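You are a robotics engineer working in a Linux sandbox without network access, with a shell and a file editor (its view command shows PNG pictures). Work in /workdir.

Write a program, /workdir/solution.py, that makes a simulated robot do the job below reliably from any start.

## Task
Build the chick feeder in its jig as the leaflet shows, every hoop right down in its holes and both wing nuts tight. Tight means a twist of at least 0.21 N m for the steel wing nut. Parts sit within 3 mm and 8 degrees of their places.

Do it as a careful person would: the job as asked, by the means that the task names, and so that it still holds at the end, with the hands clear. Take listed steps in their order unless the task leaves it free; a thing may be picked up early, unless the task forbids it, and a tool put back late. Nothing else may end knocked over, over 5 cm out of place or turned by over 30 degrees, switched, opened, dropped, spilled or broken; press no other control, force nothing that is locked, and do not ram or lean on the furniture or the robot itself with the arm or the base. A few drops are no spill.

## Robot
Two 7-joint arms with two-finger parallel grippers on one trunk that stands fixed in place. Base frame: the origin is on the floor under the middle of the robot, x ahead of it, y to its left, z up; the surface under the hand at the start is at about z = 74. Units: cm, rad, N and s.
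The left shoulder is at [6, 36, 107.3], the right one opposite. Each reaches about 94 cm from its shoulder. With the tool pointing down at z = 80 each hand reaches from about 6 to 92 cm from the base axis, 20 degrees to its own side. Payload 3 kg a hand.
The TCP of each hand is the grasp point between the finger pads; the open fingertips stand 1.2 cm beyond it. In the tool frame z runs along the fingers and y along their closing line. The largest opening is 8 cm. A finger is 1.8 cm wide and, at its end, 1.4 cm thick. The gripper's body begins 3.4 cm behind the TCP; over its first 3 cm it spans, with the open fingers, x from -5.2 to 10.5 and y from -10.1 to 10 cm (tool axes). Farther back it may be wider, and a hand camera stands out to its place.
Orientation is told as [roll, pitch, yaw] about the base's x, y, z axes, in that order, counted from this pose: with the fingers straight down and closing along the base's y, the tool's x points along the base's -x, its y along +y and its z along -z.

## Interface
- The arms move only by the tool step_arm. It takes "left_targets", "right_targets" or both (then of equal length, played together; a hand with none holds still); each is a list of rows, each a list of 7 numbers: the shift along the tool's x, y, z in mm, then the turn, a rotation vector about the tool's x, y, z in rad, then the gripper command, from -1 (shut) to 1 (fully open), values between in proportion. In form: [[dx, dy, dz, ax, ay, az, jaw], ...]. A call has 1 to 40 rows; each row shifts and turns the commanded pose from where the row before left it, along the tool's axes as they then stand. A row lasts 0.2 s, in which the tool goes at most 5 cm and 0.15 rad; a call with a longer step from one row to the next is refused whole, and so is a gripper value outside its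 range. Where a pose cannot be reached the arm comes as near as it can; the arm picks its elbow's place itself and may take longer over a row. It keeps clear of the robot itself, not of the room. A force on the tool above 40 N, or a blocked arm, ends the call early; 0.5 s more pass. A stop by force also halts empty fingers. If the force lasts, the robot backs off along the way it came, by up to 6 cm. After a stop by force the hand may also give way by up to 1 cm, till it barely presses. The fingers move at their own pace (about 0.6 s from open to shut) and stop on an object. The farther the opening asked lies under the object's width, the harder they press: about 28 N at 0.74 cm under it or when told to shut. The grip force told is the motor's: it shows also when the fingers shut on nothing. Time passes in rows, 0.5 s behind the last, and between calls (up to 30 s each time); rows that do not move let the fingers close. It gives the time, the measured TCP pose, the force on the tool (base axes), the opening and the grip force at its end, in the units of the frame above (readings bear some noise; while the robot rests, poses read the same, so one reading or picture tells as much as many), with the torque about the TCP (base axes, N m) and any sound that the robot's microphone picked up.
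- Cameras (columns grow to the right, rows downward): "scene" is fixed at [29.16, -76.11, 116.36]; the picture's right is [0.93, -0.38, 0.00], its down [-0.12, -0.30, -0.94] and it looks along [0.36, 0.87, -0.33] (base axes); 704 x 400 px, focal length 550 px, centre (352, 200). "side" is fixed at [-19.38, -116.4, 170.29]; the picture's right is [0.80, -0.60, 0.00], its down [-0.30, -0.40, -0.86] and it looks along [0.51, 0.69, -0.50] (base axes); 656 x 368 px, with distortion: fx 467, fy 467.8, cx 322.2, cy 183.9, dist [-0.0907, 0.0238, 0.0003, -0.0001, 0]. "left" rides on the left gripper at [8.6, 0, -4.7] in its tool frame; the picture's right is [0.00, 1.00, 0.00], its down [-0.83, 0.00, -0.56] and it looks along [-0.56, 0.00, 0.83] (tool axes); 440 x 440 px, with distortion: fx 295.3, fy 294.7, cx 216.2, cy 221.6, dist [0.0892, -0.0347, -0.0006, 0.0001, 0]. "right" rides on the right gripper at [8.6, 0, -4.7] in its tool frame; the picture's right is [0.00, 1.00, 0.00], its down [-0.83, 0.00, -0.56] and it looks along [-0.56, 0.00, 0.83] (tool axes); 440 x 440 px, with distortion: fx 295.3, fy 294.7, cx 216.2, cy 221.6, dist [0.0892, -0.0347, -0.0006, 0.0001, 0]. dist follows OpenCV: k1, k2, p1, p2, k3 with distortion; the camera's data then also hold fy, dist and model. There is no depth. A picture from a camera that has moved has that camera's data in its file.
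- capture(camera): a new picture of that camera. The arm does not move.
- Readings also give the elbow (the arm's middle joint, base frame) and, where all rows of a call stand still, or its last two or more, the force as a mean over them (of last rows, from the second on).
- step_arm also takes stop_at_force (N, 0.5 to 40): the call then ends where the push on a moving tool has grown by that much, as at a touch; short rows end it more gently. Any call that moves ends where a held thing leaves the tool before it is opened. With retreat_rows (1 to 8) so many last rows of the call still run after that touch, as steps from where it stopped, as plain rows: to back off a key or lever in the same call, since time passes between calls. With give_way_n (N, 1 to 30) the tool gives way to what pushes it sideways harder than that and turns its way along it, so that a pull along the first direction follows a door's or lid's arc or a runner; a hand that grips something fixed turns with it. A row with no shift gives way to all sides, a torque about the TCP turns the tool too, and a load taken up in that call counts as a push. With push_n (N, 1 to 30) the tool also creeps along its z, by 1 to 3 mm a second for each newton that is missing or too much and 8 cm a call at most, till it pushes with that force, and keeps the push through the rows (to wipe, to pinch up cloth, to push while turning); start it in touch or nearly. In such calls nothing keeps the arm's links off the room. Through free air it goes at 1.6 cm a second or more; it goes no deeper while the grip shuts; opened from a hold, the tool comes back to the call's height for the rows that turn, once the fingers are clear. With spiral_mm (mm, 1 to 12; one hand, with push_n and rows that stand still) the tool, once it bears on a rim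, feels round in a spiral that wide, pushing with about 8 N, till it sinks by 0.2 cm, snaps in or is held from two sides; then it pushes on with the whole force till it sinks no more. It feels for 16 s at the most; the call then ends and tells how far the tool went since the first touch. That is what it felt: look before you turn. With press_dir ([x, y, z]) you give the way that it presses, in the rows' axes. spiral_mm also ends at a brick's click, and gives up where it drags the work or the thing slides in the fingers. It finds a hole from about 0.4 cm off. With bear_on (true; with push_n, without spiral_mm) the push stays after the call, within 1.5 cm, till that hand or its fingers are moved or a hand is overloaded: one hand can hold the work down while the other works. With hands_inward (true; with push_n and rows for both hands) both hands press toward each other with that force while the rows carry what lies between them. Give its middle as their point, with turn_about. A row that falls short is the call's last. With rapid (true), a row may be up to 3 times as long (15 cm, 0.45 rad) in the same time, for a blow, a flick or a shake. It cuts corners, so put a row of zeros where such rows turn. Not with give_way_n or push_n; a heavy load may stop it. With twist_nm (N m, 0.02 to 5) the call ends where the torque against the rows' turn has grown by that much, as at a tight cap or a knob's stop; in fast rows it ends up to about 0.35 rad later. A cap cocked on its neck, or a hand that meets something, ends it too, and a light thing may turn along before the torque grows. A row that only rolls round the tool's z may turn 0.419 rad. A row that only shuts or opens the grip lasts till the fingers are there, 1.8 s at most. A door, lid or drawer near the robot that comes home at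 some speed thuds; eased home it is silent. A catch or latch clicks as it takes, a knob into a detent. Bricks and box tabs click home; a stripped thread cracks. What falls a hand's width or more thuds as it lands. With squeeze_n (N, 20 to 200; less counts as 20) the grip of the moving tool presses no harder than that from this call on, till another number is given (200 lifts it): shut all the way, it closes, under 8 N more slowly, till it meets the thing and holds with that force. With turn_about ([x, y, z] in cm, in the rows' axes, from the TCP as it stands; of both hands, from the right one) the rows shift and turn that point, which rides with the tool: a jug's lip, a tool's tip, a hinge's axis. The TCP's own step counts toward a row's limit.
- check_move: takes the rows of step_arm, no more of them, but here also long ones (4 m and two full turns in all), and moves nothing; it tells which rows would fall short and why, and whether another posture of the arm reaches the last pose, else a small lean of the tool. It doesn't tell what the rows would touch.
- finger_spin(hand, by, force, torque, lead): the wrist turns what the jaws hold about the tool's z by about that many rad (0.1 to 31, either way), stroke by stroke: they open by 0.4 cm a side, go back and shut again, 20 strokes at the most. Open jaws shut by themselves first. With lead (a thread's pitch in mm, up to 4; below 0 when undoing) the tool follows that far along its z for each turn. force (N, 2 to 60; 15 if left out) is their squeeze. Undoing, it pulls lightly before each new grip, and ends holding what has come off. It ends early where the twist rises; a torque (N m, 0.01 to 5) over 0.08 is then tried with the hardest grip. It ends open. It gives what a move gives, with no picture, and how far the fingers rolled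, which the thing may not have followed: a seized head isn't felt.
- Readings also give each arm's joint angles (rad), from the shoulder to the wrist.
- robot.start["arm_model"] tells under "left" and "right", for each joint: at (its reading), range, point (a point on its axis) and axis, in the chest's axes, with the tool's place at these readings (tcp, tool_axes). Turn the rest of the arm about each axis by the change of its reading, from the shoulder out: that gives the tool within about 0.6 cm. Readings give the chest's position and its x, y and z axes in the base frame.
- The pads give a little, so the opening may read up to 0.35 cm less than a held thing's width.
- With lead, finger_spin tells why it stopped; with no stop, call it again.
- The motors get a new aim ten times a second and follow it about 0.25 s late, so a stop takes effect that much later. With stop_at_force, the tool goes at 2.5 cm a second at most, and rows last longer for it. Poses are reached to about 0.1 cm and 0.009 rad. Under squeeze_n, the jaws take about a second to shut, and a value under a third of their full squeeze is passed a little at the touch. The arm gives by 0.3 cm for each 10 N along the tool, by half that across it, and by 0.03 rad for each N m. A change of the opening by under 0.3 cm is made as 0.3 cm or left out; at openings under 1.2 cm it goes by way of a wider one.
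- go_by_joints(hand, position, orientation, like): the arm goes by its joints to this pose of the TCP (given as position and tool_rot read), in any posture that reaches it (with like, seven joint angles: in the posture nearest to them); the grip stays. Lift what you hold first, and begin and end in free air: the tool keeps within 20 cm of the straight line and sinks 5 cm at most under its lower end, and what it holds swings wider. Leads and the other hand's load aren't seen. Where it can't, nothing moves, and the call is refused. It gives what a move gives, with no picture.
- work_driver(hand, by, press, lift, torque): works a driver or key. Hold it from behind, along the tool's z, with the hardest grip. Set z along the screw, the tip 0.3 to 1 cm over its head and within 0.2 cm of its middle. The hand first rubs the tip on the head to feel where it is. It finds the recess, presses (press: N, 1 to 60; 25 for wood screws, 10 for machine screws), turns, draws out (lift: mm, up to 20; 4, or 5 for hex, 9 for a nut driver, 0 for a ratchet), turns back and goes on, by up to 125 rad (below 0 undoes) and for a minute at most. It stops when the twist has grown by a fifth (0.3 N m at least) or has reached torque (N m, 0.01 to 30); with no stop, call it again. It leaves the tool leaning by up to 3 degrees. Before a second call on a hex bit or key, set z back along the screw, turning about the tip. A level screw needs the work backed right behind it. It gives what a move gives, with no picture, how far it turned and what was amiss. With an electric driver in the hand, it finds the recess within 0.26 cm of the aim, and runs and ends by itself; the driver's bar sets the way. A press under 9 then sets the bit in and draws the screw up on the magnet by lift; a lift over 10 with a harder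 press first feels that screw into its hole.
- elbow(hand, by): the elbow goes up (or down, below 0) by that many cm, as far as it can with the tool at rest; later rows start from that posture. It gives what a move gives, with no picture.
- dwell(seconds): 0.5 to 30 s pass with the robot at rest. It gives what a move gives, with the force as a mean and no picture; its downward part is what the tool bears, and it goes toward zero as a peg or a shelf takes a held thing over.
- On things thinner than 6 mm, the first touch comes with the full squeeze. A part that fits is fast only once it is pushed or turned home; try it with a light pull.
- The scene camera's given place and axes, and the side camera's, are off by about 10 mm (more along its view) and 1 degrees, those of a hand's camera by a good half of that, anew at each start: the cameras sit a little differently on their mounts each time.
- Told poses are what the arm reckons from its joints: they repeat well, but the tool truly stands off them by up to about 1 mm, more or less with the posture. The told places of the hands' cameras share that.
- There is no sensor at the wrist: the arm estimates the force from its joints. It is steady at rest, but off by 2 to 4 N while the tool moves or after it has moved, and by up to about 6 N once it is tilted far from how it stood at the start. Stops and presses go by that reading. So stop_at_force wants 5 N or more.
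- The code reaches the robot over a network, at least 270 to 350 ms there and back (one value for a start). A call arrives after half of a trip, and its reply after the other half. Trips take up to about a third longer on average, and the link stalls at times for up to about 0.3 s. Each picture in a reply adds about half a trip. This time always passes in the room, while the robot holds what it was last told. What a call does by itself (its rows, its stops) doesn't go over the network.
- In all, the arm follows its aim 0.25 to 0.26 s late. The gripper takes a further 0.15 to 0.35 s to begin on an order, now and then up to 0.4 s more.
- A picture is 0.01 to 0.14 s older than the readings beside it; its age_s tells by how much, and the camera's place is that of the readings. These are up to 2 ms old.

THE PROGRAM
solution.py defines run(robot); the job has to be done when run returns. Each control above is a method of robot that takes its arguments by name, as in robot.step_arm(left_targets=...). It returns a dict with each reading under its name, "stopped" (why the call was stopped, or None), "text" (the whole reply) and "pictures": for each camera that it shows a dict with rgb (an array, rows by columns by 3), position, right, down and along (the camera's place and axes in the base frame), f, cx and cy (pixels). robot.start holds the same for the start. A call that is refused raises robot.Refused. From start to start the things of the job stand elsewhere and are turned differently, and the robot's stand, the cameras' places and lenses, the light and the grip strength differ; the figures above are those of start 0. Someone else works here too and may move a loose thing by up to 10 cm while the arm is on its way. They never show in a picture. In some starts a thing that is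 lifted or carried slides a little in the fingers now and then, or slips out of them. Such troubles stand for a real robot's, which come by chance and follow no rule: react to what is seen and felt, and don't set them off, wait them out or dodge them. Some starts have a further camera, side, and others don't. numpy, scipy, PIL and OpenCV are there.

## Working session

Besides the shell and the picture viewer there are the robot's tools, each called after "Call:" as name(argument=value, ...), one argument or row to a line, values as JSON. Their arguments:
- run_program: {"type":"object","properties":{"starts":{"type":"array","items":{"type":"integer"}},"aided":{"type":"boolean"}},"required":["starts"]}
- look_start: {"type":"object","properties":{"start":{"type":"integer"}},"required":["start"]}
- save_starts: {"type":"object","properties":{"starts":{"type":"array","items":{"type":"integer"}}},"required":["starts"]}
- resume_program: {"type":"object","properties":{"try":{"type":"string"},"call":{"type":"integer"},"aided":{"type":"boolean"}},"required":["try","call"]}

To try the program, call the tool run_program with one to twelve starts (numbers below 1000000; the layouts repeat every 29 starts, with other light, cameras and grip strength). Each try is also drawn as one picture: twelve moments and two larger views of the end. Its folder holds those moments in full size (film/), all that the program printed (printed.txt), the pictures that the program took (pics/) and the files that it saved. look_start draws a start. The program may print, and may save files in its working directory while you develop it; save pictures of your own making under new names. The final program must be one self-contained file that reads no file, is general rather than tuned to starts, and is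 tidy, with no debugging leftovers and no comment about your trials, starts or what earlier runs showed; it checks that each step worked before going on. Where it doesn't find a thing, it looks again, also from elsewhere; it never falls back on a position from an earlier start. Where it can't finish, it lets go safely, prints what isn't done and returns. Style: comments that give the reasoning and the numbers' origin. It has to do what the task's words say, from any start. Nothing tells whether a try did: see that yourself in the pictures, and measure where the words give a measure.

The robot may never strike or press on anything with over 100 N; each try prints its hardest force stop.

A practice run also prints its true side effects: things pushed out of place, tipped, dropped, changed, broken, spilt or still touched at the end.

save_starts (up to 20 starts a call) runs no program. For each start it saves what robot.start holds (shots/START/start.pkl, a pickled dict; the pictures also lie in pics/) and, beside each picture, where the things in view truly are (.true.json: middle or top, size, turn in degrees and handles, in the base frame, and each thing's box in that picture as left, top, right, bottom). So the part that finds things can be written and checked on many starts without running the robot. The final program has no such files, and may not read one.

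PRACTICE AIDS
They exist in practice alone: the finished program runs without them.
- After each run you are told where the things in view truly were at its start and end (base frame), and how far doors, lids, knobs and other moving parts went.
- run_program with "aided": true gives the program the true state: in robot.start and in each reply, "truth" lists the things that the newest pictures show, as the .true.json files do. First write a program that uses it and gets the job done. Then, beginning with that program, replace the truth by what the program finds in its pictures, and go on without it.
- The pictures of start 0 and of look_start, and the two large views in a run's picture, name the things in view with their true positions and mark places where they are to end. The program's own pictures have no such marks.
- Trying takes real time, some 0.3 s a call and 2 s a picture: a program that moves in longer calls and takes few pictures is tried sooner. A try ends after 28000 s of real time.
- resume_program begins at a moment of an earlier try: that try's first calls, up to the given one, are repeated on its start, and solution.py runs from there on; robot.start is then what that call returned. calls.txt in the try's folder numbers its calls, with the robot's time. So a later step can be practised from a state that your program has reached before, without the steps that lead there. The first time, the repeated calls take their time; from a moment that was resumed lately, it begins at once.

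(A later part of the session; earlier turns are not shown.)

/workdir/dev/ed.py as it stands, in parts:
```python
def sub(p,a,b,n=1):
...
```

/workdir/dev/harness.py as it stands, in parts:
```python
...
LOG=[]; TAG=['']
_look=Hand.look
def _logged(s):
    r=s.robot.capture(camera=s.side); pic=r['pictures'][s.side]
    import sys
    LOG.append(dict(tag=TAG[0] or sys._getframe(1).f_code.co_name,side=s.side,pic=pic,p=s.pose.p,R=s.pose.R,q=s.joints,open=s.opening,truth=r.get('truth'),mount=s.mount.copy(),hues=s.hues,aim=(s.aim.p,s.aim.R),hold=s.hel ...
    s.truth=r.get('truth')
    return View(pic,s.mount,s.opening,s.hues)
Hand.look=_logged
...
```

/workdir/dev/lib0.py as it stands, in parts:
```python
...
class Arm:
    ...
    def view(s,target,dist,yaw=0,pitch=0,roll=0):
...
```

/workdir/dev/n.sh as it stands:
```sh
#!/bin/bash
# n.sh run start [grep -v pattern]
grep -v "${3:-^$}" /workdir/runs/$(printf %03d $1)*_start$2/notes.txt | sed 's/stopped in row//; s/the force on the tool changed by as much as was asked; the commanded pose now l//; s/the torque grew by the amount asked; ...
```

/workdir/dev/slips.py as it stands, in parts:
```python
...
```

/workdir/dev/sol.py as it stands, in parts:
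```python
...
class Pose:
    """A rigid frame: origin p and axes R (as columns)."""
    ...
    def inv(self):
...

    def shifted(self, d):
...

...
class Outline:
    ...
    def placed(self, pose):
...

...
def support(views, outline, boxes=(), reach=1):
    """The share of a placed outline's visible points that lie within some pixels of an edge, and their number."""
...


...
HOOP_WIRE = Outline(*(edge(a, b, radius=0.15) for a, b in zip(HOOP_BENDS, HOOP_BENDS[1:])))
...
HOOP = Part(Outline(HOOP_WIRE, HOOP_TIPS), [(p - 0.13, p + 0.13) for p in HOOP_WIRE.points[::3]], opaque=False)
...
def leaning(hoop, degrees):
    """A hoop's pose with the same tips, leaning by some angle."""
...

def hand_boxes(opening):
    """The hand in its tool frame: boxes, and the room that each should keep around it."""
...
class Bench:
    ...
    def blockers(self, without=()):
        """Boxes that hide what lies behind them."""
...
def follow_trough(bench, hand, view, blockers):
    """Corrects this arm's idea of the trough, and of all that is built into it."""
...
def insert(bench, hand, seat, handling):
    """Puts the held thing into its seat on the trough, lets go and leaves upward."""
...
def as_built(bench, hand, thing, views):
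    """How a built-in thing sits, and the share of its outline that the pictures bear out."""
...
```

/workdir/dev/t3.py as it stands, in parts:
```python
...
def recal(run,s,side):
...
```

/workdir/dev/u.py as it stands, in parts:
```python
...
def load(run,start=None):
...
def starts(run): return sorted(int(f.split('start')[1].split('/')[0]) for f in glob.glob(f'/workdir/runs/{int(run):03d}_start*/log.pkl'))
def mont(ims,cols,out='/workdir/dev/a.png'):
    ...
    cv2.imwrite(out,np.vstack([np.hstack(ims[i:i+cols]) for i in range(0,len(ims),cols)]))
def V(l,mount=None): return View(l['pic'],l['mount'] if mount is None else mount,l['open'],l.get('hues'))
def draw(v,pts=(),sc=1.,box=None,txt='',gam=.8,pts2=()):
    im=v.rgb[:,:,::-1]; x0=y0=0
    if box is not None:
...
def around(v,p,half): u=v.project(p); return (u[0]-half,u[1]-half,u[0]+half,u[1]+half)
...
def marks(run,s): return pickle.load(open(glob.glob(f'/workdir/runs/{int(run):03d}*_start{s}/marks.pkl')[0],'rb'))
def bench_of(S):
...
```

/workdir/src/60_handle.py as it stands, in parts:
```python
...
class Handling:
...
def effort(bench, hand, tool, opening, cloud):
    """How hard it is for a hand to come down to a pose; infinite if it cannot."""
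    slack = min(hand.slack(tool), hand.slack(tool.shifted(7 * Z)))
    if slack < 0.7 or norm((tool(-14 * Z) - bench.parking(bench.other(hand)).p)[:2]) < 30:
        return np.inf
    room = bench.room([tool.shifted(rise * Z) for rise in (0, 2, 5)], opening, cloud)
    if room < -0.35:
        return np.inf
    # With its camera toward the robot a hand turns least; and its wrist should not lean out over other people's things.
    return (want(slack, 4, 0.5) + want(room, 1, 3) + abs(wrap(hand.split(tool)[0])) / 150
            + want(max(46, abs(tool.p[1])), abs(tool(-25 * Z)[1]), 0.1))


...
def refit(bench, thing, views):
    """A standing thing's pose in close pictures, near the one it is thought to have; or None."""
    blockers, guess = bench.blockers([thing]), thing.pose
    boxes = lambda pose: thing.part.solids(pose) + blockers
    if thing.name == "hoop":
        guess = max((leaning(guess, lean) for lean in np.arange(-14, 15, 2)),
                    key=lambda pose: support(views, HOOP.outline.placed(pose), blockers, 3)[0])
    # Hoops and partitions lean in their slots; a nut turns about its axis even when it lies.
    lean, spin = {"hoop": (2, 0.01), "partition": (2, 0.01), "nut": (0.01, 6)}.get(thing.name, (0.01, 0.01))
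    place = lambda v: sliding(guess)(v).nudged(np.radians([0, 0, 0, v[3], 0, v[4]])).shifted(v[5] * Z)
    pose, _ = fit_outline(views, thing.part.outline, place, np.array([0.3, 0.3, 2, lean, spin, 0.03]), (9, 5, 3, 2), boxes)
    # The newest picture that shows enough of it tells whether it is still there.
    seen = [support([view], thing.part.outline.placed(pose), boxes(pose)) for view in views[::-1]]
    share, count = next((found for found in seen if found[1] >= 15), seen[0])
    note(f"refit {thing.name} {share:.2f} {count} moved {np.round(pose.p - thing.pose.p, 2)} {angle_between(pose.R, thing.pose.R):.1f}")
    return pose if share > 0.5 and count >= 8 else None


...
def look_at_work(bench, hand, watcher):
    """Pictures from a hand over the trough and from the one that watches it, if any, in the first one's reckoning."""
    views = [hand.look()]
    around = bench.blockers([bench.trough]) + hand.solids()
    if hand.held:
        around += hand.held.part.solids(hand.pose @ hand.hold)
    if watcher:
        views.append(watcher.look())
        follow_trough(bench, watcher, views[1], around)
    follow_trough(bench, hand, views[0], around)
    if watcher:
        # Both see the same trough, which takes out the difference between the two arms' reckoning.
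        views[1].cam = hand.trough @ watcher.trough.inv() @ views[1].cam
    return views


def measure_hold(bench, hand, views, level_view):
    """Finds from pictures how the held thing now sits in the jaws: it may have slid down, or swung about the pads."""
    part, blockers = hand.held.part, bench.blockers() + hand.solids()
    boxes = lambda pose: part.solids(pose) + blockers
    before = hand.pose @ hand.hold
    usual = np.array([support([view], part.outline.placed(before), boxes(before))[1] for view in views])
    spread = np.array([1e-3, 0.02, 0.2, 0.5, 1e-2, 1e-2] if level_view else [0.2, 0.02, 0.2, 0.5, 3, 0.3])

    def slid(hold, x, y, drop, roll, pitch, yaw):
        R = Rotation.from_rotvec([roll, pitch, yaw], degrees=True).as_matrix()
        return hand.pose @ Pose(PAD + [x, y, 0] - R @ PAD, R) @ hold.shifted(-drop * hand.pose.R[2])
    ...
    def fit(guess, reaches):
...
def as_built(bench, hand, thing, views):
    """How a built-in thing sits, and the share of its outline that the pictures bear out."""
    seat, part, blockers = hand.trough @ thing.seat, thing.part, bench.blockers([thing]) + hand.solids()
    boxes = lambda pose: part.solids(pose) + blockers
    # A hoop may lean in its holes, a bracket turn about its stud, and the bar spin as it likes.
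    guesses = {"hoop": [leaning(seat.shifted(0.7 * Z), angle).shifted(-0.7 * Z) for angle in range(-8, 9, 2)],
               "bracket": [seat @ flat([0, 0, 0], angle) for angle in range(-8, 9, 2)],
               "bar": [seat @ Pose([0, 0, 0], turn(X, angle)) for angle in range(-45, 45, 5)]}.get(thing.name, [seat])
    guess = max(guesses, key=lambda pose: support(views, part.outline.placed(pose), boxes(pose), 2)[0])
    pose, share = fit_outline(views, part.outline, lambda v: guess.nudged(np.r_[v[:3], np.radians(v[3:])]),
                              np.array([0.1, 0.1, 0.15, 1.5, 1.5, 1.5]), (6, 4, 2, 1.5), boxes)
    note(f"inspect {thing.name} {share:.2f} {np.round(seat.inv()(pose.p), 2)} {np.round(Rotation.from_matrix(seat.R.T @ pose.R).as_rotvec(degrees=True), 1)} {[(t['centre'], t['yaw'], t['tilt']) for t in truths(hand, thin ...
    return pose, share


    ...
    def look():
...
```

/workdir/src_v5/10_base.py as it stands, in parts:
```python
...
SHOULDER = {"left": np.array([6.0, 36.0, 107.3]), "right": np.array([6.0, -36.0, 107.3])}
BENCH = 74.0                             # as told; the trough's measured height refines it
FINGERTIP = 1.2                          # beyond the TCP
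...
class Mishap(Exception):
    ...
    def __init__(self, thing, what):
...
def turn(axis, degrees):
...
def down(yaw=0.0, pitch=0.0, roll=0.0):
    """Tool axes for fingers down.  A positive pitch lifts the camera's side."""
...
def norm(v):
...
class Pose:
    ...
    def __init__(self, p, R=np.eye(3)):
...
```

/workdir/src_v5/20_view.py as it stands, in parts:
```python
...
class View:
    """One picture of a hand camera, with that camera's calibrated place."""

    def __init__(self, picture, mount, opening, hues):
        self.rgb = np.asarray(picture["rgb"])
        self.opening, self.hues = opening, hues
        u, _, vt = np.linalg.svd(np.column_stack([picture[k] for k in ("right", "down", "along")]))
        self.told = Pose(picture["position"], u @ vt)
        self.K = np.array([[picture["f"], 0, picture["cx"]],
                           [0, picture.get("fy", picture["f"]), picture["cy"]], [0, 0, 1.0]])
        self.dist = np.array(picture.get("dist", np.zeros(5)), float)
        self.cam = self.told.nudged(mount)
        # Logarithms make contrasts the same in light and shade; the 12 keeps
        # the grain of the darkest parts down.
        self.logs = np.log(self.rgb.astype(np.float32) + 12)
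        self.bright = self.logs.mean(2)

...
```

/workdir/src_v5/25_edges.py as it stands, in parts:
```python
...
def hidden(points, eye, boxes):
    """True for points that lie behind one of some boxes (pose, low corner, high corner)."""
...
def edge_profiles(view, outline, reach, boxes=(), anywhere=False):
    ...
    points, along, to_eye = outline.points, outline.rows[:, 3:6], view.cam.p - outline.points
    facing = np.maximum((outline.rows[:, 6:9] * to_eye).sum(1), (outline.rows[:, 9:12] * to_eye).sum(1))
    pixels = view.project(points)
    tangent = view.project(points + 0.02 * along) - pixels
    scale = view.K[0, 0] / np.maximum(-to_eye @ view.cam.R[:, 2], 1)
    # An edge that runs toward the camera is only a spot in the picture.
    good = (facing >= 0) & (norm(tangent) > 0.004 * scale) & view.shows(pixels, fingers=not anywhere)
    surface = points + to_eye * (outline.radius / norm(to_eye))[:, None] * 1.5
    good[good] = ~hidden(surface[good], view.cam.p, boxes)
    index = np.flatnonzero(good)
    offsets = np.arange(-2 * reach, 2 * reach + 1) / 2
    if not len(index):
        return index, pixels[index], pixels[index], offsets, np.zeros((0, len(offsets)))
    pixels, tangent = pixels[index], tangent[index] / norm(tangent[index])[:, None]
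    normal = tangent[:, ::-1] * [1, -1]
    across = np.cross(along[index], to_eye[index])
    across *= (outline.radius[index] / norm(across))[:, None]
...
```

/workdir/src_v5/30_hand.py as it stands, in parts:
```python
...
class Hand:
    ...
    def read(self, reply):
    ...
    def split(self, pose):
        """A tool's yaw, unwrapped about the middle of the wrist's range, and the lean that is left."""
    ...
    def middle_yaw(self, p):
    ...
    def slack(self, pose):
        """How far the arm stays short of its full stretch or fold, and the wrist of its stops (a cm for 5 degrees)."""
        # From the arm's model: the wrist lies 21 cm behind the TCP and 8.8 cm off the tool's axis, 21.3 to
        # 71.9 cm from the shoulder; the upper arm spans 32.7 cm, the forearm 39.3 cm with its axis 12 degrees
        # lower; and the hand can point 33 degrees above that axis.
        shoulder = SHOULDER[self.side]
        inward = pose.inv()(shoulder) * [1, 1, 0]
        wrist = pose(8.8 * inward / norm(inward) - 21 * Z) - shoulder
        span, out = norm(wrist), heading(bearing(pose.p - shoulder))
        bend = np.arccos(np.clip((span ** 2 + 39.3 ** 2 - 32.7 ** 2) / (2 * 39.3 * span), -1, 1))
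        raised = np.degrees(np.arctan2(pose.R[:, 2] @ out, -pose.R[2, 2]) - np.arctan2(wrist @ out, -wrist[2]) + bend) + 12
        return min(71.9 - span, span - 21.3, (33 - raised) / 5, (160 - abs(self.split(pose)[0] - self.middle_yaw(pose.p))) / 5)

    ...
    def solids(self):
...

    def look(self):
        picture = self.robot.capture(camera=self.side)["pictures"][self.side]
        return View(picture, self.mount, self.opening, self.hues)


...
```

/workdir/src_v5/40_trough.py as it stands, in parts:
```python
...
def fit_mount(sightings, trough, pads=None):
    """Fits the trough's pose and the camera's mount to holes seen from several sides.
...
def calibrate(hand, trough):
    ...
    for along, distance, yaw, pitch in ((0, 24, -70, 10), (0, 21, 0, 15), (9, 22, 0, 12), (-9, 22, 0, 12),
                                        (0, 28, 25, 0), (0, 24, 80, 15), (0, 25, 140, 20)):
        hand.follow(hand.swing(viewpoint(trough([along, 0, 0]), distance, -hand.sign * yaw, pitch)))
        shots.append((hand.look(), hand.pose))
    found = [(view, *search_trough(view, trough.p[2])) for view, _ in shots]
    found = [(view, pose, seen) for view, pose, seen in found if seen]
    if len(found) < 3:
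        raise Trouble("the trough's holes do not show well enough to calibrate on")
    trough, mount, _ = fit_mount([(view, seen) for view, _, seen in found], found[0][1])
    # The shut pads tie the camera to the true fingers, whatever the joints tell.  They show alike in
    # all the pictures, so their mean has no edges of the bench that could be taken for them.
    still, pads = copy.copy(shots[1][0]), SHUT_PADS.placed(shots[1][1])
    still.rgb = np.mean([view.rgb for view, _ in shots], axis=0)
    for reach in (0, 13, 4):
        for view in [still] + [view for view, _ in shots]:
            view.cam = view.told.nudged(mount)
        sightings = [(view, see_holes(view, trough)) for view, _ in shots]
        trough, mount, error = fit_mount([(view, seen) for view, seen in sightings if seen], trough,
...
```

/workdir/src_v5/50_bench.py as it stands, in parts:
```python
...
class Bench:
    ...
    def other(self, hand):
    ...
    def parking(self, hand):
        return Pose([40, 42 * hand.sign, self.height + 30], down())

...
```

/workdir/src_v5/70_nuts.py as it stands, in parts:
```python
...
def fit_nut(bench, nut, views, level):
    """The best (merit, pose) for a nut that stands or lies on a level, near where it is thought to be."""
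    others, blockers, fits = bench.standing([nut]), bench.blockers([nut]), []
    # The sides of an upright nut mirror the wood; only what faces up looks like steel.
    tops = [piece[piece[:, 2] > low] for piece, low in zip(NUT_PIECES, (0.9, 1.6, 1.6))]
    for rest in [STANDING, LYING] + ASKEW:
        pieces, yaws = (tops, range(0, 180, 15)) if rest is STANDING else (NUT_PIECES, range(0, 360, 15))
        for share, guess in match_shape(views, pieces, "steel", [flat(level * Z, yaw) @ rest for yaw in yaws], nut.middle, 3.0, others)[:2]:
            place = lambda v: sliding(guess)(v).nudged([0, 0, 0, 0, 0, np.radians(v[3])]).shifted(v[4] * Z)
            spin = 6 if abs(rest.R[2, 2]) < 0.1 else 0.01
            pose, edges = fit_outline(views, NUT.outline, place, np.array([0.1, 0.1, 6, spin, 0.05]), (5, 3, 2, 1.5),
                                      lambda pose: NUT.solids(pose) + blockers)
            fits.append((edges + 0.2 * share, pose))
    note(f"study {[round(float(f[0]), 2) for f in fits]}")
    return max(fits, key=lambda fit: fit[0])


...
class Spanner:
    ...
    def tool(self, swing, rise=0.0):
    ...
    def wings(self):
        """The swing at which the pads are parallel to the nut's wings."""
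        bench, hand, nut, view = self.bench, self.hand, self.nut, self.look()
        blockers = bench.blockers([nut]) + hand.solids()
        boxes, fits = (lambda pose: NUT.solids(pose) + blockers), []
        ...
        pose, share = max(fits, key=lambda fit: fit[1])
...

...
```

View /workdir/runs/031_start118/film.png

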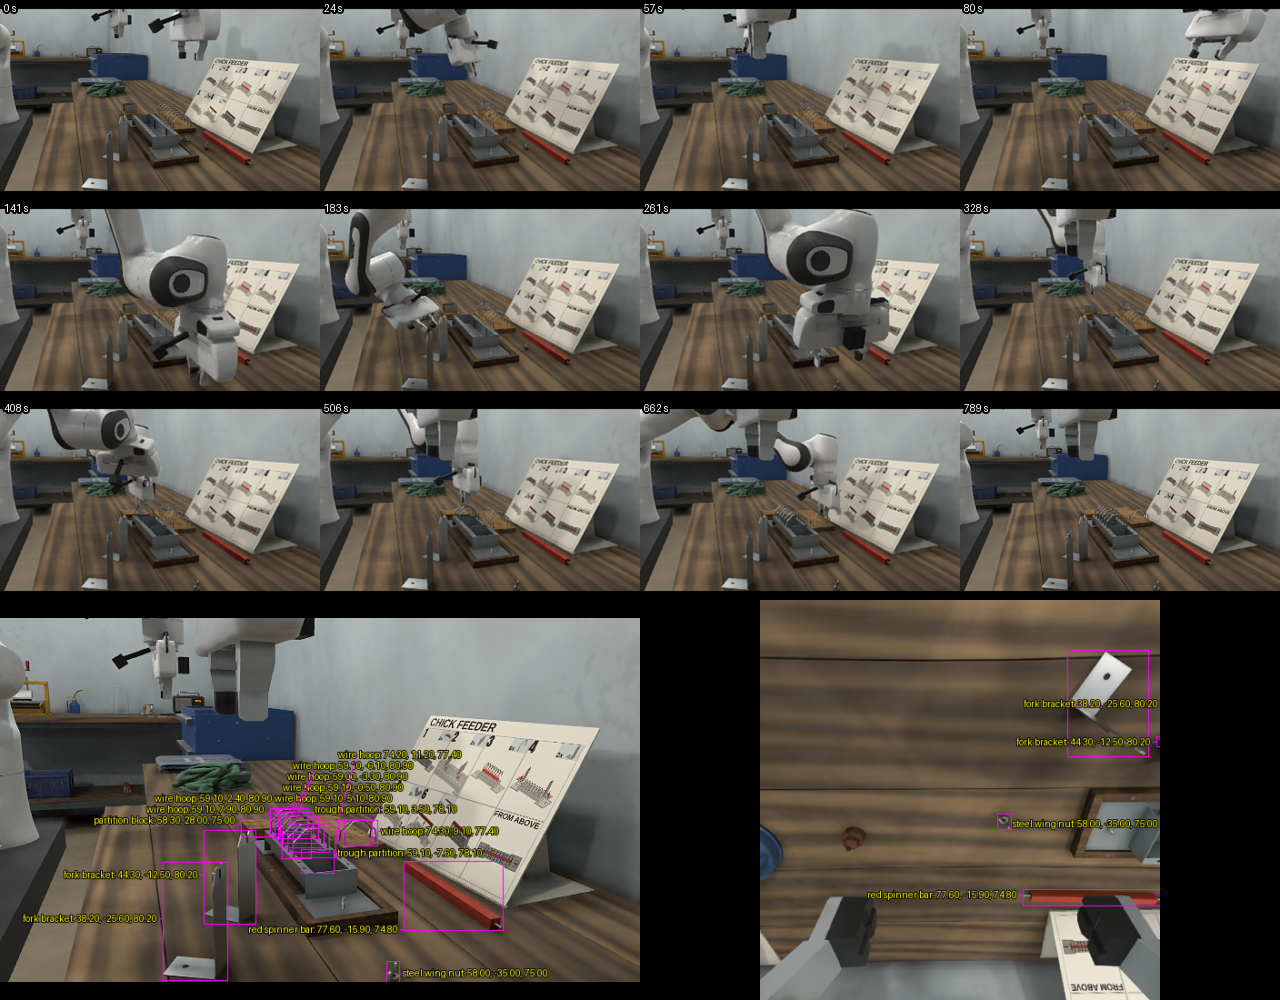

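```bash
cd /workdir && python3 dev/slips.py 17 | cut -c1-150; W=220 dev/n.sh 31 117 'trough ' | grep -n 'inspect hoop\|drag' | tail -32
```

```text
017_start7 None slide after 549 t 549 hold bracket 0.56 [-0.   -0.94 -0.84] [-3.5  0.  -0.1]
017_start7 None slide after 554 t 554 hold bracket 0.61 [-0.05  0.8   0.08] [3.5 0.2 0.1]
017_start7 None slide after 561 t 561 hold bracket 0.96 [-0.07  0.45  0.18] [ 1.2  0.4 -0.1]
017_start7 None slide after 575 t 575 hold bracket 0.92 [ 0.26 -0.31 -0.57] [-1.9 -1.4 -0.2]
017_start7 None DROP after 643 t 643 w 0 e
021_start0 nut slide after 53 t 394 hold nut 0.87 [-0.01  0.11 -0.01] [ 5.7 -0.1 -0.1]
021_start0 nut slide after 81 t 422 hold nut 0.90 [ 0.    0.19 -0.01] [ 5.4  0.1 -0.2]
021_start0 nut slide after 52 t 843 hold nut 0.85 [ 0.  -0.1  0.1] [-8.8  0.  -0.1]
021_start20 nut slide after 5 t 787 hold nut 0.84 [0.01 0.01 0.06] [ 6.1  0.  -0. ]
021_start20 nut DROP after 314 t 1096 w 2.99 [ 64.47 -12.92  78.12] F
021_start5 nut DROP after 7 t 139 w 2.98 [39.77 20.65 84.82] F[0.
022_start0 nut DROP after 6 t 240 w 2.88 [ 49.39 -41.96  77.05] F
022_start1 nut DROP after 8 t 724 w 2.97 [58.77  4.95 79.85] F[-0
022_start5 bracket slide after 6 t 353 hold bracket 0.55 [-0.13 -0.15 -0.79] [-0.1  0.7 -0.3]
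022_start5 bracket slide after 8 t 355 hold bracket 0.53 [-0.09  2.29  0.92] [12.   0.3  0.6]
022_start5 bracket slide after 12 t 359 hold bracket 0.66 [-0.01 -0.37 -0.43] [-1.6  0.1 -0.1]
022_start5 bracket slide after 23 t 370 hold bracket 0.71 [-0.02 -0.28 -0.42] [-1.3  0.2 -0. ]
023_start11 nut DROP after 2 t 249 w 2.83 [ 43.84 -11.89  77.2 ] F
023_start11 nut DROP after 2 t 312 w 2.81 [ 43.92 -11.95  76.27] F
025_start0 nut DROP after 7 t 200 w 2.98 [ 57.97 -13.66  81.06] F
025_start7 partition DROP after 4 t 274 w 0.15 [53.08 20.85 84.88] F[-0
026_start0 nut DROP after 6 t 250 w 2.98 [ 43.06 -13.56  79.35] F
026_start0 nut DROP after 6 t 312 w 2.88 [ 41.09 -13.61  78.9 ] F
026_start11 bar slide after 18 t 1758 hold bar 0.88 [-0.14  0.04 -1.09] [0.  7.  0.2]
026_start6 nut DROP after 4 t 179 w 3.0 [ 72.31 -23.8   86.72] F
029_start8 bar slide after 9 t 1831 hold bar 0.97 [0.01 0.01 0.53] [ 0.  -3.2  0.2]
030_start101 hoop slide after 10 t 462 hold hoop 0.79 [-0.18  0.    0.19] [0.2 7.1 0. ]
030_start101 hoop slide after 10 t 513 hold hoop 0.82 [-0.14  0.    0.16] [0.2 7.5 0. ]
030_start101 bar slide after 8 t 2029 hold bar 0.89 [-0.02  0.01 -0.49] [-0.1  2.9 -0. ]
030_start102 bar DROP after 4 t 1867 w 1.68 [ 78.01 -19.13  89.02] F
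030_start102 bar slide after 6 t 1898 hold bar 0.81 [ 0.11  0.01 -0.93] [0.  3.7 0.1]
030_start103 nut DROP after 57 t 1211 w 2.7 [ 40.14 -13.81  75.68] F
030_start105 nut DROP after 6 t 238 w 2.98 [44.87  6.89 77.59] F[ 1
030_start107 nut DROP after 8 t 193 w 2.81 [44.69  6.69 79.19] F[-1
030_start107 nut DROP after 3 t 238 w 2.81 [47.6   7.36 77.6 ] F[-0
030_start107 hoop slide after 9 t 603 hold hoop 0.94 [ 0.   -0.   -0.29] [ 0.1 -9.5 -0.1]
030_start107 bar slide after 6 t 1922 hold bar 0.75 [-0.09  0.    0.8 ] [-0.  -2.9  0.1]
030_start108 bar slide after 6 t 1931 hold bar 0.90 [ 0.06  0.02 -1.13] [-0.   5.1  0.2]
031_start114 bracket DROP after 5 t 786 w 0.16 [ 57.54 -29.2   97.34] F
031_start116 nut DROP after 14 t 256 w 2.81 [ 39.71 -13.67  76.69] F
031_start122 nut DROP after 5 t 835 w 2.97 [52.48  0.68 93.34] F[-3
031_start123 nut DROP after 6 t 174 w 2.82 [40.01 -6.63 78.78] F[-1
031_start123 bracket slide after 6 t 788 hold bracket 0.82 [ 0.08 -0.36 -0.46] [-3.2 -0.3  0.2]
031_start123 nut DROP after 8 t 1234 w 2.98 [ 59.01 -23.69  93.43] F
Counter({'nut': 387, 'hoop': 290, 'bracket': 86, 'partition': 79, 'bar': 17})
{5: 44, 0: 35, 1: 32, 20: 55, 11: 69, 14: 29, 3: 48, 7: 31, 10: 19, 2: 16, 4: 21, 6: 18, 8: 24, 9: 14, 100: 14, 101: 20, 102: 19, 103: 21, 104: 13, 10
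66: 480 #75 inspect hoop 0.88 [ 0.05 -0.19  0.09] [ 1.3 -0.2  0.3] [([59.0, -2.0, 80.9], -90.0, 2)]
77: 529 #84 inspect hoop 0.88 [ 0.02 -0.22  0.06] [ 2.3 -0.2 -0. ] [([59.1, -4.8, 80.9], -90.0, 2)]
88: 575 #93 inspect hoop 0.87 [-0.01 -0.24  0.03] [ 2.7 -0.3 -0.2] [([59.1, -7.6, 80.9], -91.0, 2)]
98: 630 #102 inspect hoop 0.80 [-0.03 -0.21  0.08] [ 2.1  0.2 -0. ] [([59.0, -10.4, 80.9], -90.0, 2)]
109: 678 #111 inspect hoop 0.82 [ 0.03 -0.2   0.05] [1.5 0.  0.2] [([59.0, -13.2, 80.9], -90.0, 2)]
120: 728 #120 inspect hoop 0.86 [-0.03 -0.41  0.05] [ 4.9  0.  -0.3] [([59.0, -15.9, 80.9], -90.0, 4)]
131: 778 #129 inspect hoop 0.84 [ 0.02 -0.26  0.07] [ 2.6 -0.  -0.4] [([59.0, -18.8, 80.9], -91.0, 2)]
141: 824 #138 inspect hoop 0.82 [ 0.01 -0.28  0.05] [ 2.9 -0.2 -0.1] [([59.0, -21.6, 80.9], -90.0, 3)]
284:1853 #212 inspect hoop 0.91 [ 0.01 -0.57 -0.1 ] [ 6.6  0.5 -0.3] [([59.1, -10.4, 80.9], -90.0, 8)]
285:1853 #212 inspect hoop 0.90 [ 0.03 -0.6  -0.18] [ 7.3 -0.1  0.2] [([59.0, -7.6, 80.9], -90.0, 8)]
286:1853 #212 inspect hoop 0.88 [ 0.03 -0.62 -0.14] [ 7.9 -0.   0. ] [([59.0, -4.8, 80.9], -90.0, 8)]
287:1853 #212 inspect hoop 0.85 [ 0.01 -0.65 -0.16] [ 8.1 -0.1  0.2] [([59.0, -2.0, 80.9], -90.0, 8)]
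288:1865 #214 inspect hoop 0.84 [-0.05 -0.64 -0.01] [ 7.2  0.1 -0.2] [([59.1, -21.6, 80.9], -90.0, 8)]
289:1865 #214 inspect hoop 0.89 [-0.04 -0.49  0.08] [4.9 0.6 0. ] [([59.1, -18.8, 80.9], -90.0, 8)]
290:1865 #214 inspect hoop 0.92 [-0.02 -0.4   0.02] [ 3.7  0.  -0.2] [([59.1, -16.0, 80.9], -90.0, 8)]
291:1865 #214 inspect hoop 0.93 [-0.02 -0.6   0.03] [6.7 0.6 0.4] [([59.1, -13.2, 80.9], -90.0, 8)]
293:1880 #214 drag right [ 59.  -10.3  85. ] [-0.   -0.87 -0.  ] touch True [-0.042  0.092 -0.049] [-0.5 -0.8  0.5]
296:1890 #214 drag right [59.  -7.5 85. ] [-0.   -0.87 -0.  ] touch True [ 0.038  0.072 -0.049] [ 0.4 -1.   0.4]
299:1900 #214 drag right [59.  -4.7 85. ] [-0.   -0.87 -0.  ] touch True [ 0.027 -0.028 -0.049] [ 0.2 -1.3  1.4]
302:1912 #214 drag right [59.  -1.9 85. ] [-0.   -0.87 -0.  ] touch True [ 0.036  0.062 -0.049] [ 0.8 -0.7 -0.1]
305:1923 #214 drag right [ 59.  -20.9  85. ] [-0.   -0.87 -0.  ] touch True [-0.028  0.012 -0.049] [-0.5 -2.5  1.2]
308:1933 #214 drag right [ 59.  -18.1  85. ] [-0.   -0.87 -0.  ] touch True [ 0.071 -0.038 -0.019] [-0.7 -1.9  0.9]
311:1944 #214 drag right [ 59.  -12.5  85. ] [-0.   -0.87 -0.  ] touch True [-0.031  0.052 -0.049] [-0.2 -1.6 -0.8]
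313:1960 #216 inspect hoop 0.83 [0.03 0.14 0.01] [-2.3  0.2 -0.4] [([59.1, -10.8, 80.9], -90.0, 1)]
314:1960 #216 inspect hoop 0.89 [ 0.04  0.17 -0.11] [-1.3 -0.3  0.3] [([59.0, -7.9, 80.9], -90.0, 0)]
315:1960 #216 inspect hoop 0.88 [ 0.04  0.13 -0.06] [-0.3 -0.5  0.1] [([59.0, -5.2, 80.9], -90.0, 1)]
316:1960 #216 inspect hoop 0.86 [0.02 0.16 0.04] [-2.3  0.3  0.2] [([59.0, -2.4, 80.9], -90.0, 1)]
317:1974 #218 inspect hoop 0.84 [-0.06  0.2   0.06] [-1.4  0.4 -0.1] [([59.2, -21.9, 80.9], -90.0, 0)]
318:1974 #218 inspect hoop 0.80 [-0.03  0.14  0.12] [-0.5  0.  -0.9] [([59.1, -19.1, 80.9], -90.0, 0)]
319:1974 #218 inspect hoop 0.90 [ 0.   -0.42  0.05] [4.1 0.4 0.1] [([59.1, -16.0, 80.9], -90.0, 8)]
320:1974 #218 inspect hoop 0.89 [-0.05  0.19  0.06] [-1.2  0.8  0.5] [([59.2, -13.6, 80.9], -90.0, 1)]
```

```bash
cd /workdir && cat dev/t3.py; python3 - <<'E'
import sys; sys.path.insert(0,'dev')
from u import *
L=load(31,115)
print([(l['tag'],l['side']) for l in L])
mont([draw(V(l),sc=.75) for l in L if l['tag']=='calibrate' and l['side']==L[-2]['side']],4)
E
```

```text
from u import *
import sol
class H:
    pass
def recal(run,s,side):
    L=[l for l in load(run,s) if l['side']==side and l['tag']=='calibrate']
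    h=H(); h.sign=1; it=iter(L)
    def look():
        l=next(it); h.pose=Pose(l['p'],l['R']); return V(l,np.zeros(6))
    h.look=look; h.follow=lambda p:None; h.swing=lambda g:None
    calibrate(h,flat([60,0,79.35],90))
    return h
if __name__=='__main__':
  for run in (26,30):
    for s in starts(run):
      hs=[recal(run,s,side) for side in ('left','right')]
      print(s,*['z %.2f'%(h.trough.p[2]-79.35) for h in hs],np.round(hs[0].trough.p-hs[1].trough.p,2))
[('find_trough', 'right'), ('calibrate', 'right'), ('calibrate', 'right'), ('calibrate', 'right'), ('calibrate', 'right'), ('calibrate', 'right'), ('calibrate', 'right'), ('calibrate', 'right'), ('calibrate', 'left'), ('calibrate', 'left'), ('calibrate', 'left'), ('calibrate', 'left'), ('calibrate', 'left'), ('calibrate', 'left'), ('calibrate', 'left'), ('main', 'left')]
```

View /workdir/dev/a.png

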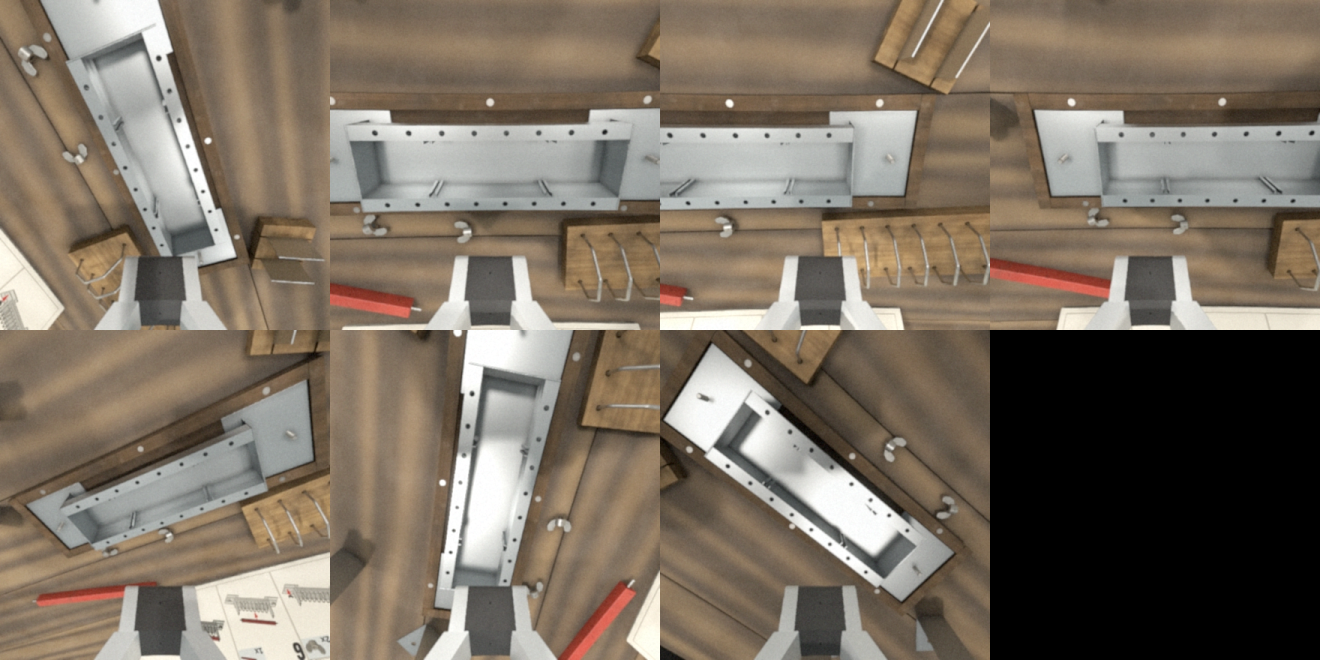

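```bash
cd /workdir/dev && cat > t4.py <<'E'
from u import *
import sol
from t3 import recal
f0=sol.fit_mount
def fm(s,t,p=None):
    r=f0(s,t,p); print([len(x[1]) for x in s],r[0].p,round(r[0].yaw,2),r[1],round(r[2],2)); return r
sol.fit_mount=fm
s0=sol.search_trough
def st(v,z):
    r=s0(v,z); print('search',r[0] and (r[0].p,round(r[0].yaw,1)),len(r[1])); return r
sol.search_trough=st
for side in ('right','left'):
    try: recal(31,115,side)
    except Trouble as e: print(e)
E
python3 t4.py
```

```text
search (array([68.81 , -1.419, 79.35 ]), 89.9) 15
search (array([68.463, -1.92 , 79.35 ]), 90.0) 16
search None 0
search None 0
search (array([68.435, -2.187, 79.35 ]), 90.1) 16
search None 0
search (array([69.374, -2.274, 79.35 ]), 90.0) 16
[15, 16, 16, 16] [68.999 -1.933 79.421] 90.21 [-0.149  0.438 -0.484 -0.004  0.005 -0.003] 0.05
[15, 16, 13, 13, 16, 14, 16] [69.006 -1.936 79.385] 89.98 [-0.093  0.463 -0.444 -0.002  0.003  0.001] 0.08
[15, 16, 13, 13, 16, 14, 16] [68.999 -1.936 79.362] 90.02 [-0.186  0.338 -0.417 -0.007  0.007  0.001] 0.13
[15, 16, 13, 13, 16, 14, 16] [68.998 -1.935 79.371] 90.04 [-0.19   0.332 -0.425 -0.007  0.007  0.001] 0.12
search (array([69.409, -4.545, 79.35 ]), 90.2) 15
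search (array([69.422, -2.081, 79.35 ]), 90.2) 16
search None 0
search None 0
search (array([69.378, -2.304, 79.35 ]), 90.1) 16
search None 0
search (array([68.659, -1.967, 79.35 ]), 90.1) 15
[15, 16, 16, 15] [70.81  -1.772 67.431] 137.96 [-3.874  5.253 14.002  0.298  0.338 -0.774] 3.43
[1, 10, 6, 1, 3, 7, 1] [70.815 -1.779 66.925] 137.36 [-3.95   5.317 14.643  0.31   0.341 -0.756] 0.6
[1, 10, 5, 1, 3, 7, 3] [70.827 -1.772 66.067] 137.01 [-4.047  5.425 15.687  0.329  0.352 -0.747] 0.47
[2, 9, 5, 1, 4, 7, 5] [70.874 -1.775 65.456] 136.83 [-4.28   5.373 16.488  0.333  0.366 -0.738] 0.64
the camera's calibration does not fit
```

```bash
cd /workdir/dev && cat > t5.py <<'E'
from u import *
import sol
L=load(31,117); M=marks(31,117)
print([(i,m['label'],m['t']) for i,m in enumerate(M)][-5:])
B=bench_of(M[-1]); sol.truths=lambda *a:[]
h=B.right
vs=[V(L[i]) for i in (217,218)]
h.pose=Pose(L[218]['p'],L[218]['R'])
hoop=min((t for t in B.things if t.name=='hoop'),key=lambda t:abs(t.pose.p[1]+16.2))
pose,_=as_built(B,h,hoop,vs)
seat=h.trough@hoop.seat
ims=[]
for v in vs:
    ims.append(draw(v,pose(HOOP_WIRE.points),4,around(v,pose(-2*Z),80)))
    ims.append(draw(v,[],4,around(v,pose(-2*Z),80)))
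for a in range(-10,11,2):
    p=leaning(seat.shifted(0.7 * Z), a).shifted(-0.7 * Z); print(a,[round(support([v],HOOP.outline.placed(p),B.blockers([hoop]),2)[0],2) for v in vs])
mont(ims,2)
E
python3 t5.py
```

```text
[(19, 'step', 1379.3), (20, 'screw', 1436.5), (21, 'tighten', 1671.4), (22, 'step', 1840.3), (23, 'step', 1973.6)]
inspect hoop 0.90 [ 0.   -0.42  0.05] [4.1 0.4 0.1] []
-10 [0.19, 0.34]
-8 [0.15, 0.38]
-6 [0.19, 0.41]
-4 [0.22, 0.45]
-2 [0.26, 0.5]
0 [0.28, 0.66]
2 [0.34, 0.77]
4 [0.44, 0.85]
6 [0.66, 0.84]
8 [0.69, 0.77]
10 [0.56, 0.66]
```

View /workdir/dev/a.png

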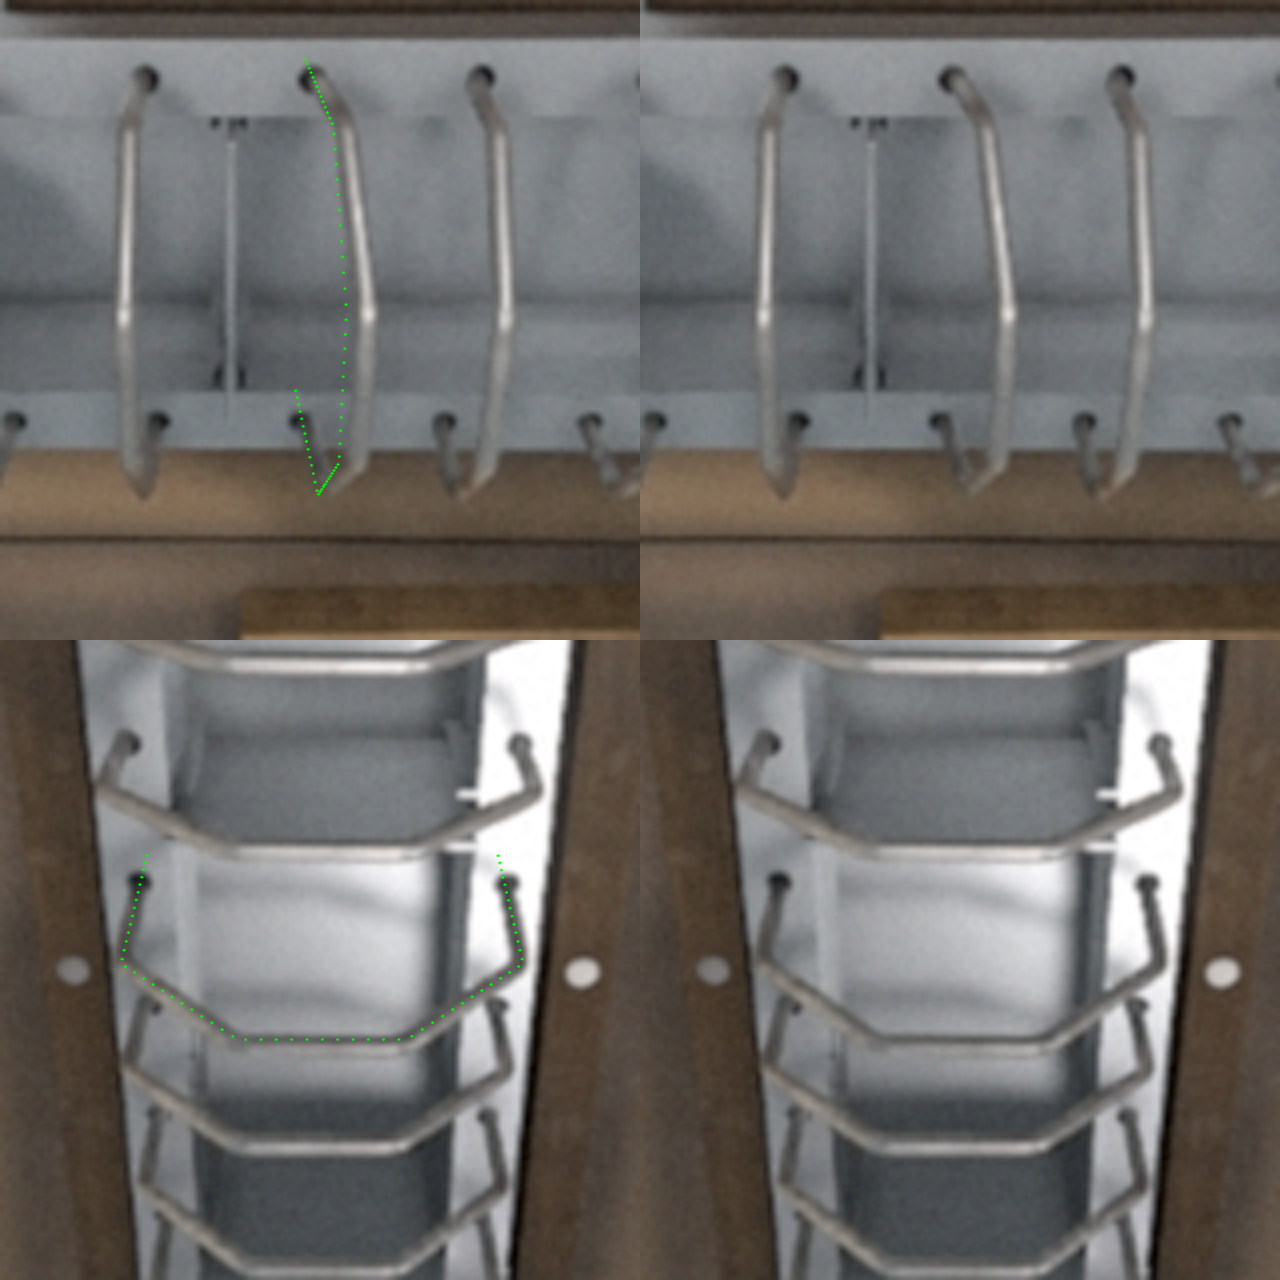

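```bash
cd /workdir && grep -n "solids()" src/*.py | cut -c1-170; python3 - <<'E'
import sys; sys.path.insert(0,'dev')
from ed import *
sub('20_view.py','''    def __init__(self, picture, mount, opening, hues):
        self.rgb = np.asarray(picture["rgb"])
        self.opening, self.hues = opening, hues
''','''    def __init__(self, picture, mount, opening, hues, hands):
        self.rgb = np.asarray(picture["rgb"])
        self.opening, self.hues = opening, hues
        self.hands = hands               # as boxes, where they were when it was taken
''')
sub('25_edges.py','''    good[good] = ~hidden(surface[good], view.cam.p, boxes)''','''    good[good] = ~hidden(surface[good], view.cam.p, [] if anywhere else [*boxes, *view.hands])''')
sub('30_hand.py','''    def look(self):
        picture = self.robot.capture(camera=self.side)["pictures"][self.side]
        return View(picture, self.mount, self.opening, self.hues)''','''    def look(self, at=None):
        """A picture from this hand's camera.  at: the other hand, if that is in it."""
        picture = self.robot.capture(camera=self.side)["pictures"][self.side]
        return View(picture, self.mount, self.opening, self.hues, (at or self).solids())''')
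sub('60_handle.py','''    around = bench.blockers([bench.trough]) + hand.solids()''','''    around = bench.blockers([bench.trough])''')
sub('60_handle.py','''views.append(watcher.look())''','''views.append(watcher.look(hand))''')
sub('60_handle.py','''hand.held.part, bench.blockers() + hand.solids()''','''hand.held.part, bench.blockers()''')
sub('60_handle.py','''bench.blockers([thing]) + hand.solids()''','''bench.blockers([thing])''')
sub('70_nuts.py','''bench.blockers([nut]) + hand.solids()''','''bench.blockers([nut])''')
sub('40_trough.py','''    trough, mount, _ = fit_mount([(view, seen) for view, _, seen in found], found[0][1])
''','''    # Where an end of the trough is hidden, the pattern may be taken a hole further on: so each picture is left out in turn.
    trough, mount, _ = min((fit_mount([(view, seen) for view, _, seen in some], some[0][1])
                            for some in itertools.combinations(found, len(found) - 1)), key=lambda fit: fit[2])
''')
sub('30_hand.py','''        return min(71.9 - span, span - 21.3, (33 - raised) / 5, (160 - abs(self.split(pose)[0] - self.middle_yaw(pose.p))) / 5)''',
'''        beside = norm(pose(-14 * Z)[:2] - PARKING * [1, -self.sign]) - 29   # the other hand, when that is parked
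        return min(71.9 - span, span - 21.3, (33 - raised) / 5, (160 - abs(self.split(pose)[0] - self.middle_yaw(pose.p))) / 5, beside)''')
sub('10_base.py','''BENCH = 74.0 ''','''PARKING = np.array([40.0, 42.0])         # where the left hand waits; the right one opposite
BENCH = 74.0 ''')
sub('50_bench.py','''Pose([40, 42 * hand.sign, self.height + 30], down())''','''Pose([*PARKING * [1, hand.sign], self.height + 30], down())''')
sub('60_handle.py''','''    if slack < 0.7 or norm((tool(-14 * Z) - bench.parking(bench.other(hand)).p)[:2]) < 30:''','''    if slack < 0.7:''')
E
python3 - <<'E'
import re
p='/workdir/dev/harness.py'; s=open(p).read()
s=s.replace("def _logged(s):","def _logged(s,at=None):").replace("    return View(pic,s.mount,s.opening,s.hues)","    LOG[-1]['at']=at and (at.pose.p,at.pose.R,at.opening)\n    return View(pic,s.mount,s.opening,s.hues,(at or s).solids())")
open(p,'w').write(s)
p='/workdir/dev/u.py'; s=open(p).read()
s=s.replace("def V(l,mount=None): return View(l['pic'],l['mount'] if mount is None else mount,l['open'],l.get('hues'))","""def V(l,mount=None):
    p,R,o=l.get('at') or (l['p'],l['R'],l['open'])
    return View(l['pic'],l['mount'] if mount is None else mount,l['open'],l.get('hues'),[(Pose(p,R),a,b) for a,b,_ in zip(*hand_boxes(o))])""")
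open(p,'w').write(s)
E
dev/build.sh e19; cd dev; python3 t4.py | tail -4; python3 t5.py | head -3; cat lean.py
```

```text
src/60_handle.py:285:    around = bench.blockers([bench.trough]) + hand.solids()
src/60_handle.py:300:    part, blockers = hand.held.part, bench.blockers() + hand.solids()
src/60_handle.py:390:    seat, part, blockers = hand.trough @ thing.seat, thing.part, bench.blockers([thing]) + hand.solids()
src/70_nuts.py:174:        blockers = bench.blockers([nut]) + hand.solids()
[16, 16, 15] [69.067 -1.902 79.414] 90.41 [ 0.015 -0.241  0.568  0.003  0.007 -0.004] 0.05
[14, 16, 12, 14, 16, 13, 15] [69.068 -1.904 79.365] 90.02 [ 0.052 -0.203  0.615  0.005  0.006  0.002] 0.12
[14, 16, 12, 14, 16, 13, 15] [69.057 -1.914 79.433] 90.1 [-0.033 -0.359  0.555 -0.002  0.009  0.001] 0.16
[14, 16, 12, 14, 16, 13, 15] [69.056 -1.914 79.434] 90.11 [-0.034 -0.363  0.554 -0.003  0.009  0.001] 0.16
[(19, 'step', 1379.3), (20, 'screw', 1436.5), (21, 'tighten', 1671.4), (22, 'step', 1840.3), (23, 'step', 1973.6)]
inspect hoop 0.76 [-0.   -0.6  -0.12] [ 6.2  0.3 -0.7] []
-10 [0.19, 0.34]
import sys,pickle,glob
L=pickle.load(open(glob.glob('/workdir/runs/%03d*_start%s/log.pkl'%(int(sys.argv[1]),sys.argv[2]))[0],'rb'))
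last=None
for i,e in enumerate(L):
    hs=sorted([t for t in e['truth'] or [] if t['name']=='wire hoop' and abs(t['centre'][2]-80.9)<0.2],key=lambda t:-t['centre'][1])
    s=' '.join('%.1f:%d'%(t['centre'][1],t['tilt']) for t in hs)
    if len(hs)>=6 and s!=last: print(i,int(e['t']),e['tag'],s); last=s
```

```bash
cd /workdir/dev && cat > t6.py <<'E'
from u import *
import sol
sol.note=lambda t:None; sol.truths=lambda *a:[]
rows=[]
for run in (30,31):
  for s in starts(run):
    L=load(run,s); M=marks(run,s)
    Ms=[m for m in M if sum(t[0]=='nut' and t[4] is not None for t in m['things'])==2 and m['label']=='step']
    if not Ms: continue
    B=bench_of(Ms[0]); t0=Ms[0]['t']; t1=Ms[1]['t'] if len(Ms)>1 else 1e9
    idx=[i for i,l in enumerate(L) if l['tag']=='close_looks' and t0<=l['t']<=t1]
    for a,b in zip(idx[::2],idx[1::2]):
        h=B.left if L[a]['side']=='left' else B.right
        vs=[V(L[a]),V(L[b])]
        for v in vs: follow_trough(B,h,v,B.blockers([B.trough]))
        for hoop in B.things:
            if hoop.name=='hoop' and hoop.seat.p[0]*h.sign>0:
                pose,sh=as_built(B,h,hoop,vs); lean=h.trough.inv()(pose.p)[0]-hoop.seat.p[0]
                T=[t for t in L[a]['truth']+L[b]['truth'] if t['name']=='wire hoop' and abs(t['centre'][1]-hoop.pose.p[1])<1]
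                if T: rows.append((T[0]['tilt'],abs(lean),sh))
rows=np.array(rows)
for t in np.unique(rows[:,0]):
    r=rows[rows[:,0]==t]; print(t,len(r),'lean %.2f %.2f %.2f'%(r[:,1].min(),np.median(r[:,1]),r[:,1].max()),'share %.2f'%r[:,2].min())
E
time python3 t6.py
```

```text
0.0 9 lean 0.01 0.11 0.17 share 0.76
1.0 65 lean 0.04 0.17 0.32 share 0.74
2.0 55 lean 0.11 0.22 0.33 share 0.77
3.0 107 lean 0.11 0.29 0.47 share 0.75
4.0 17 lean 0.27 0.30 0.39 share 0.80
5.0 1 lean 0.45 0.45 0.45 share 0.80
6.0 1 lean 0.57 0.57 0.57 share 0.84
8.0 137 lean 0.52 0.63 0.90 share 0.74
real	0m43.590s
user	0m40.761s
sys	0m1.911s
```

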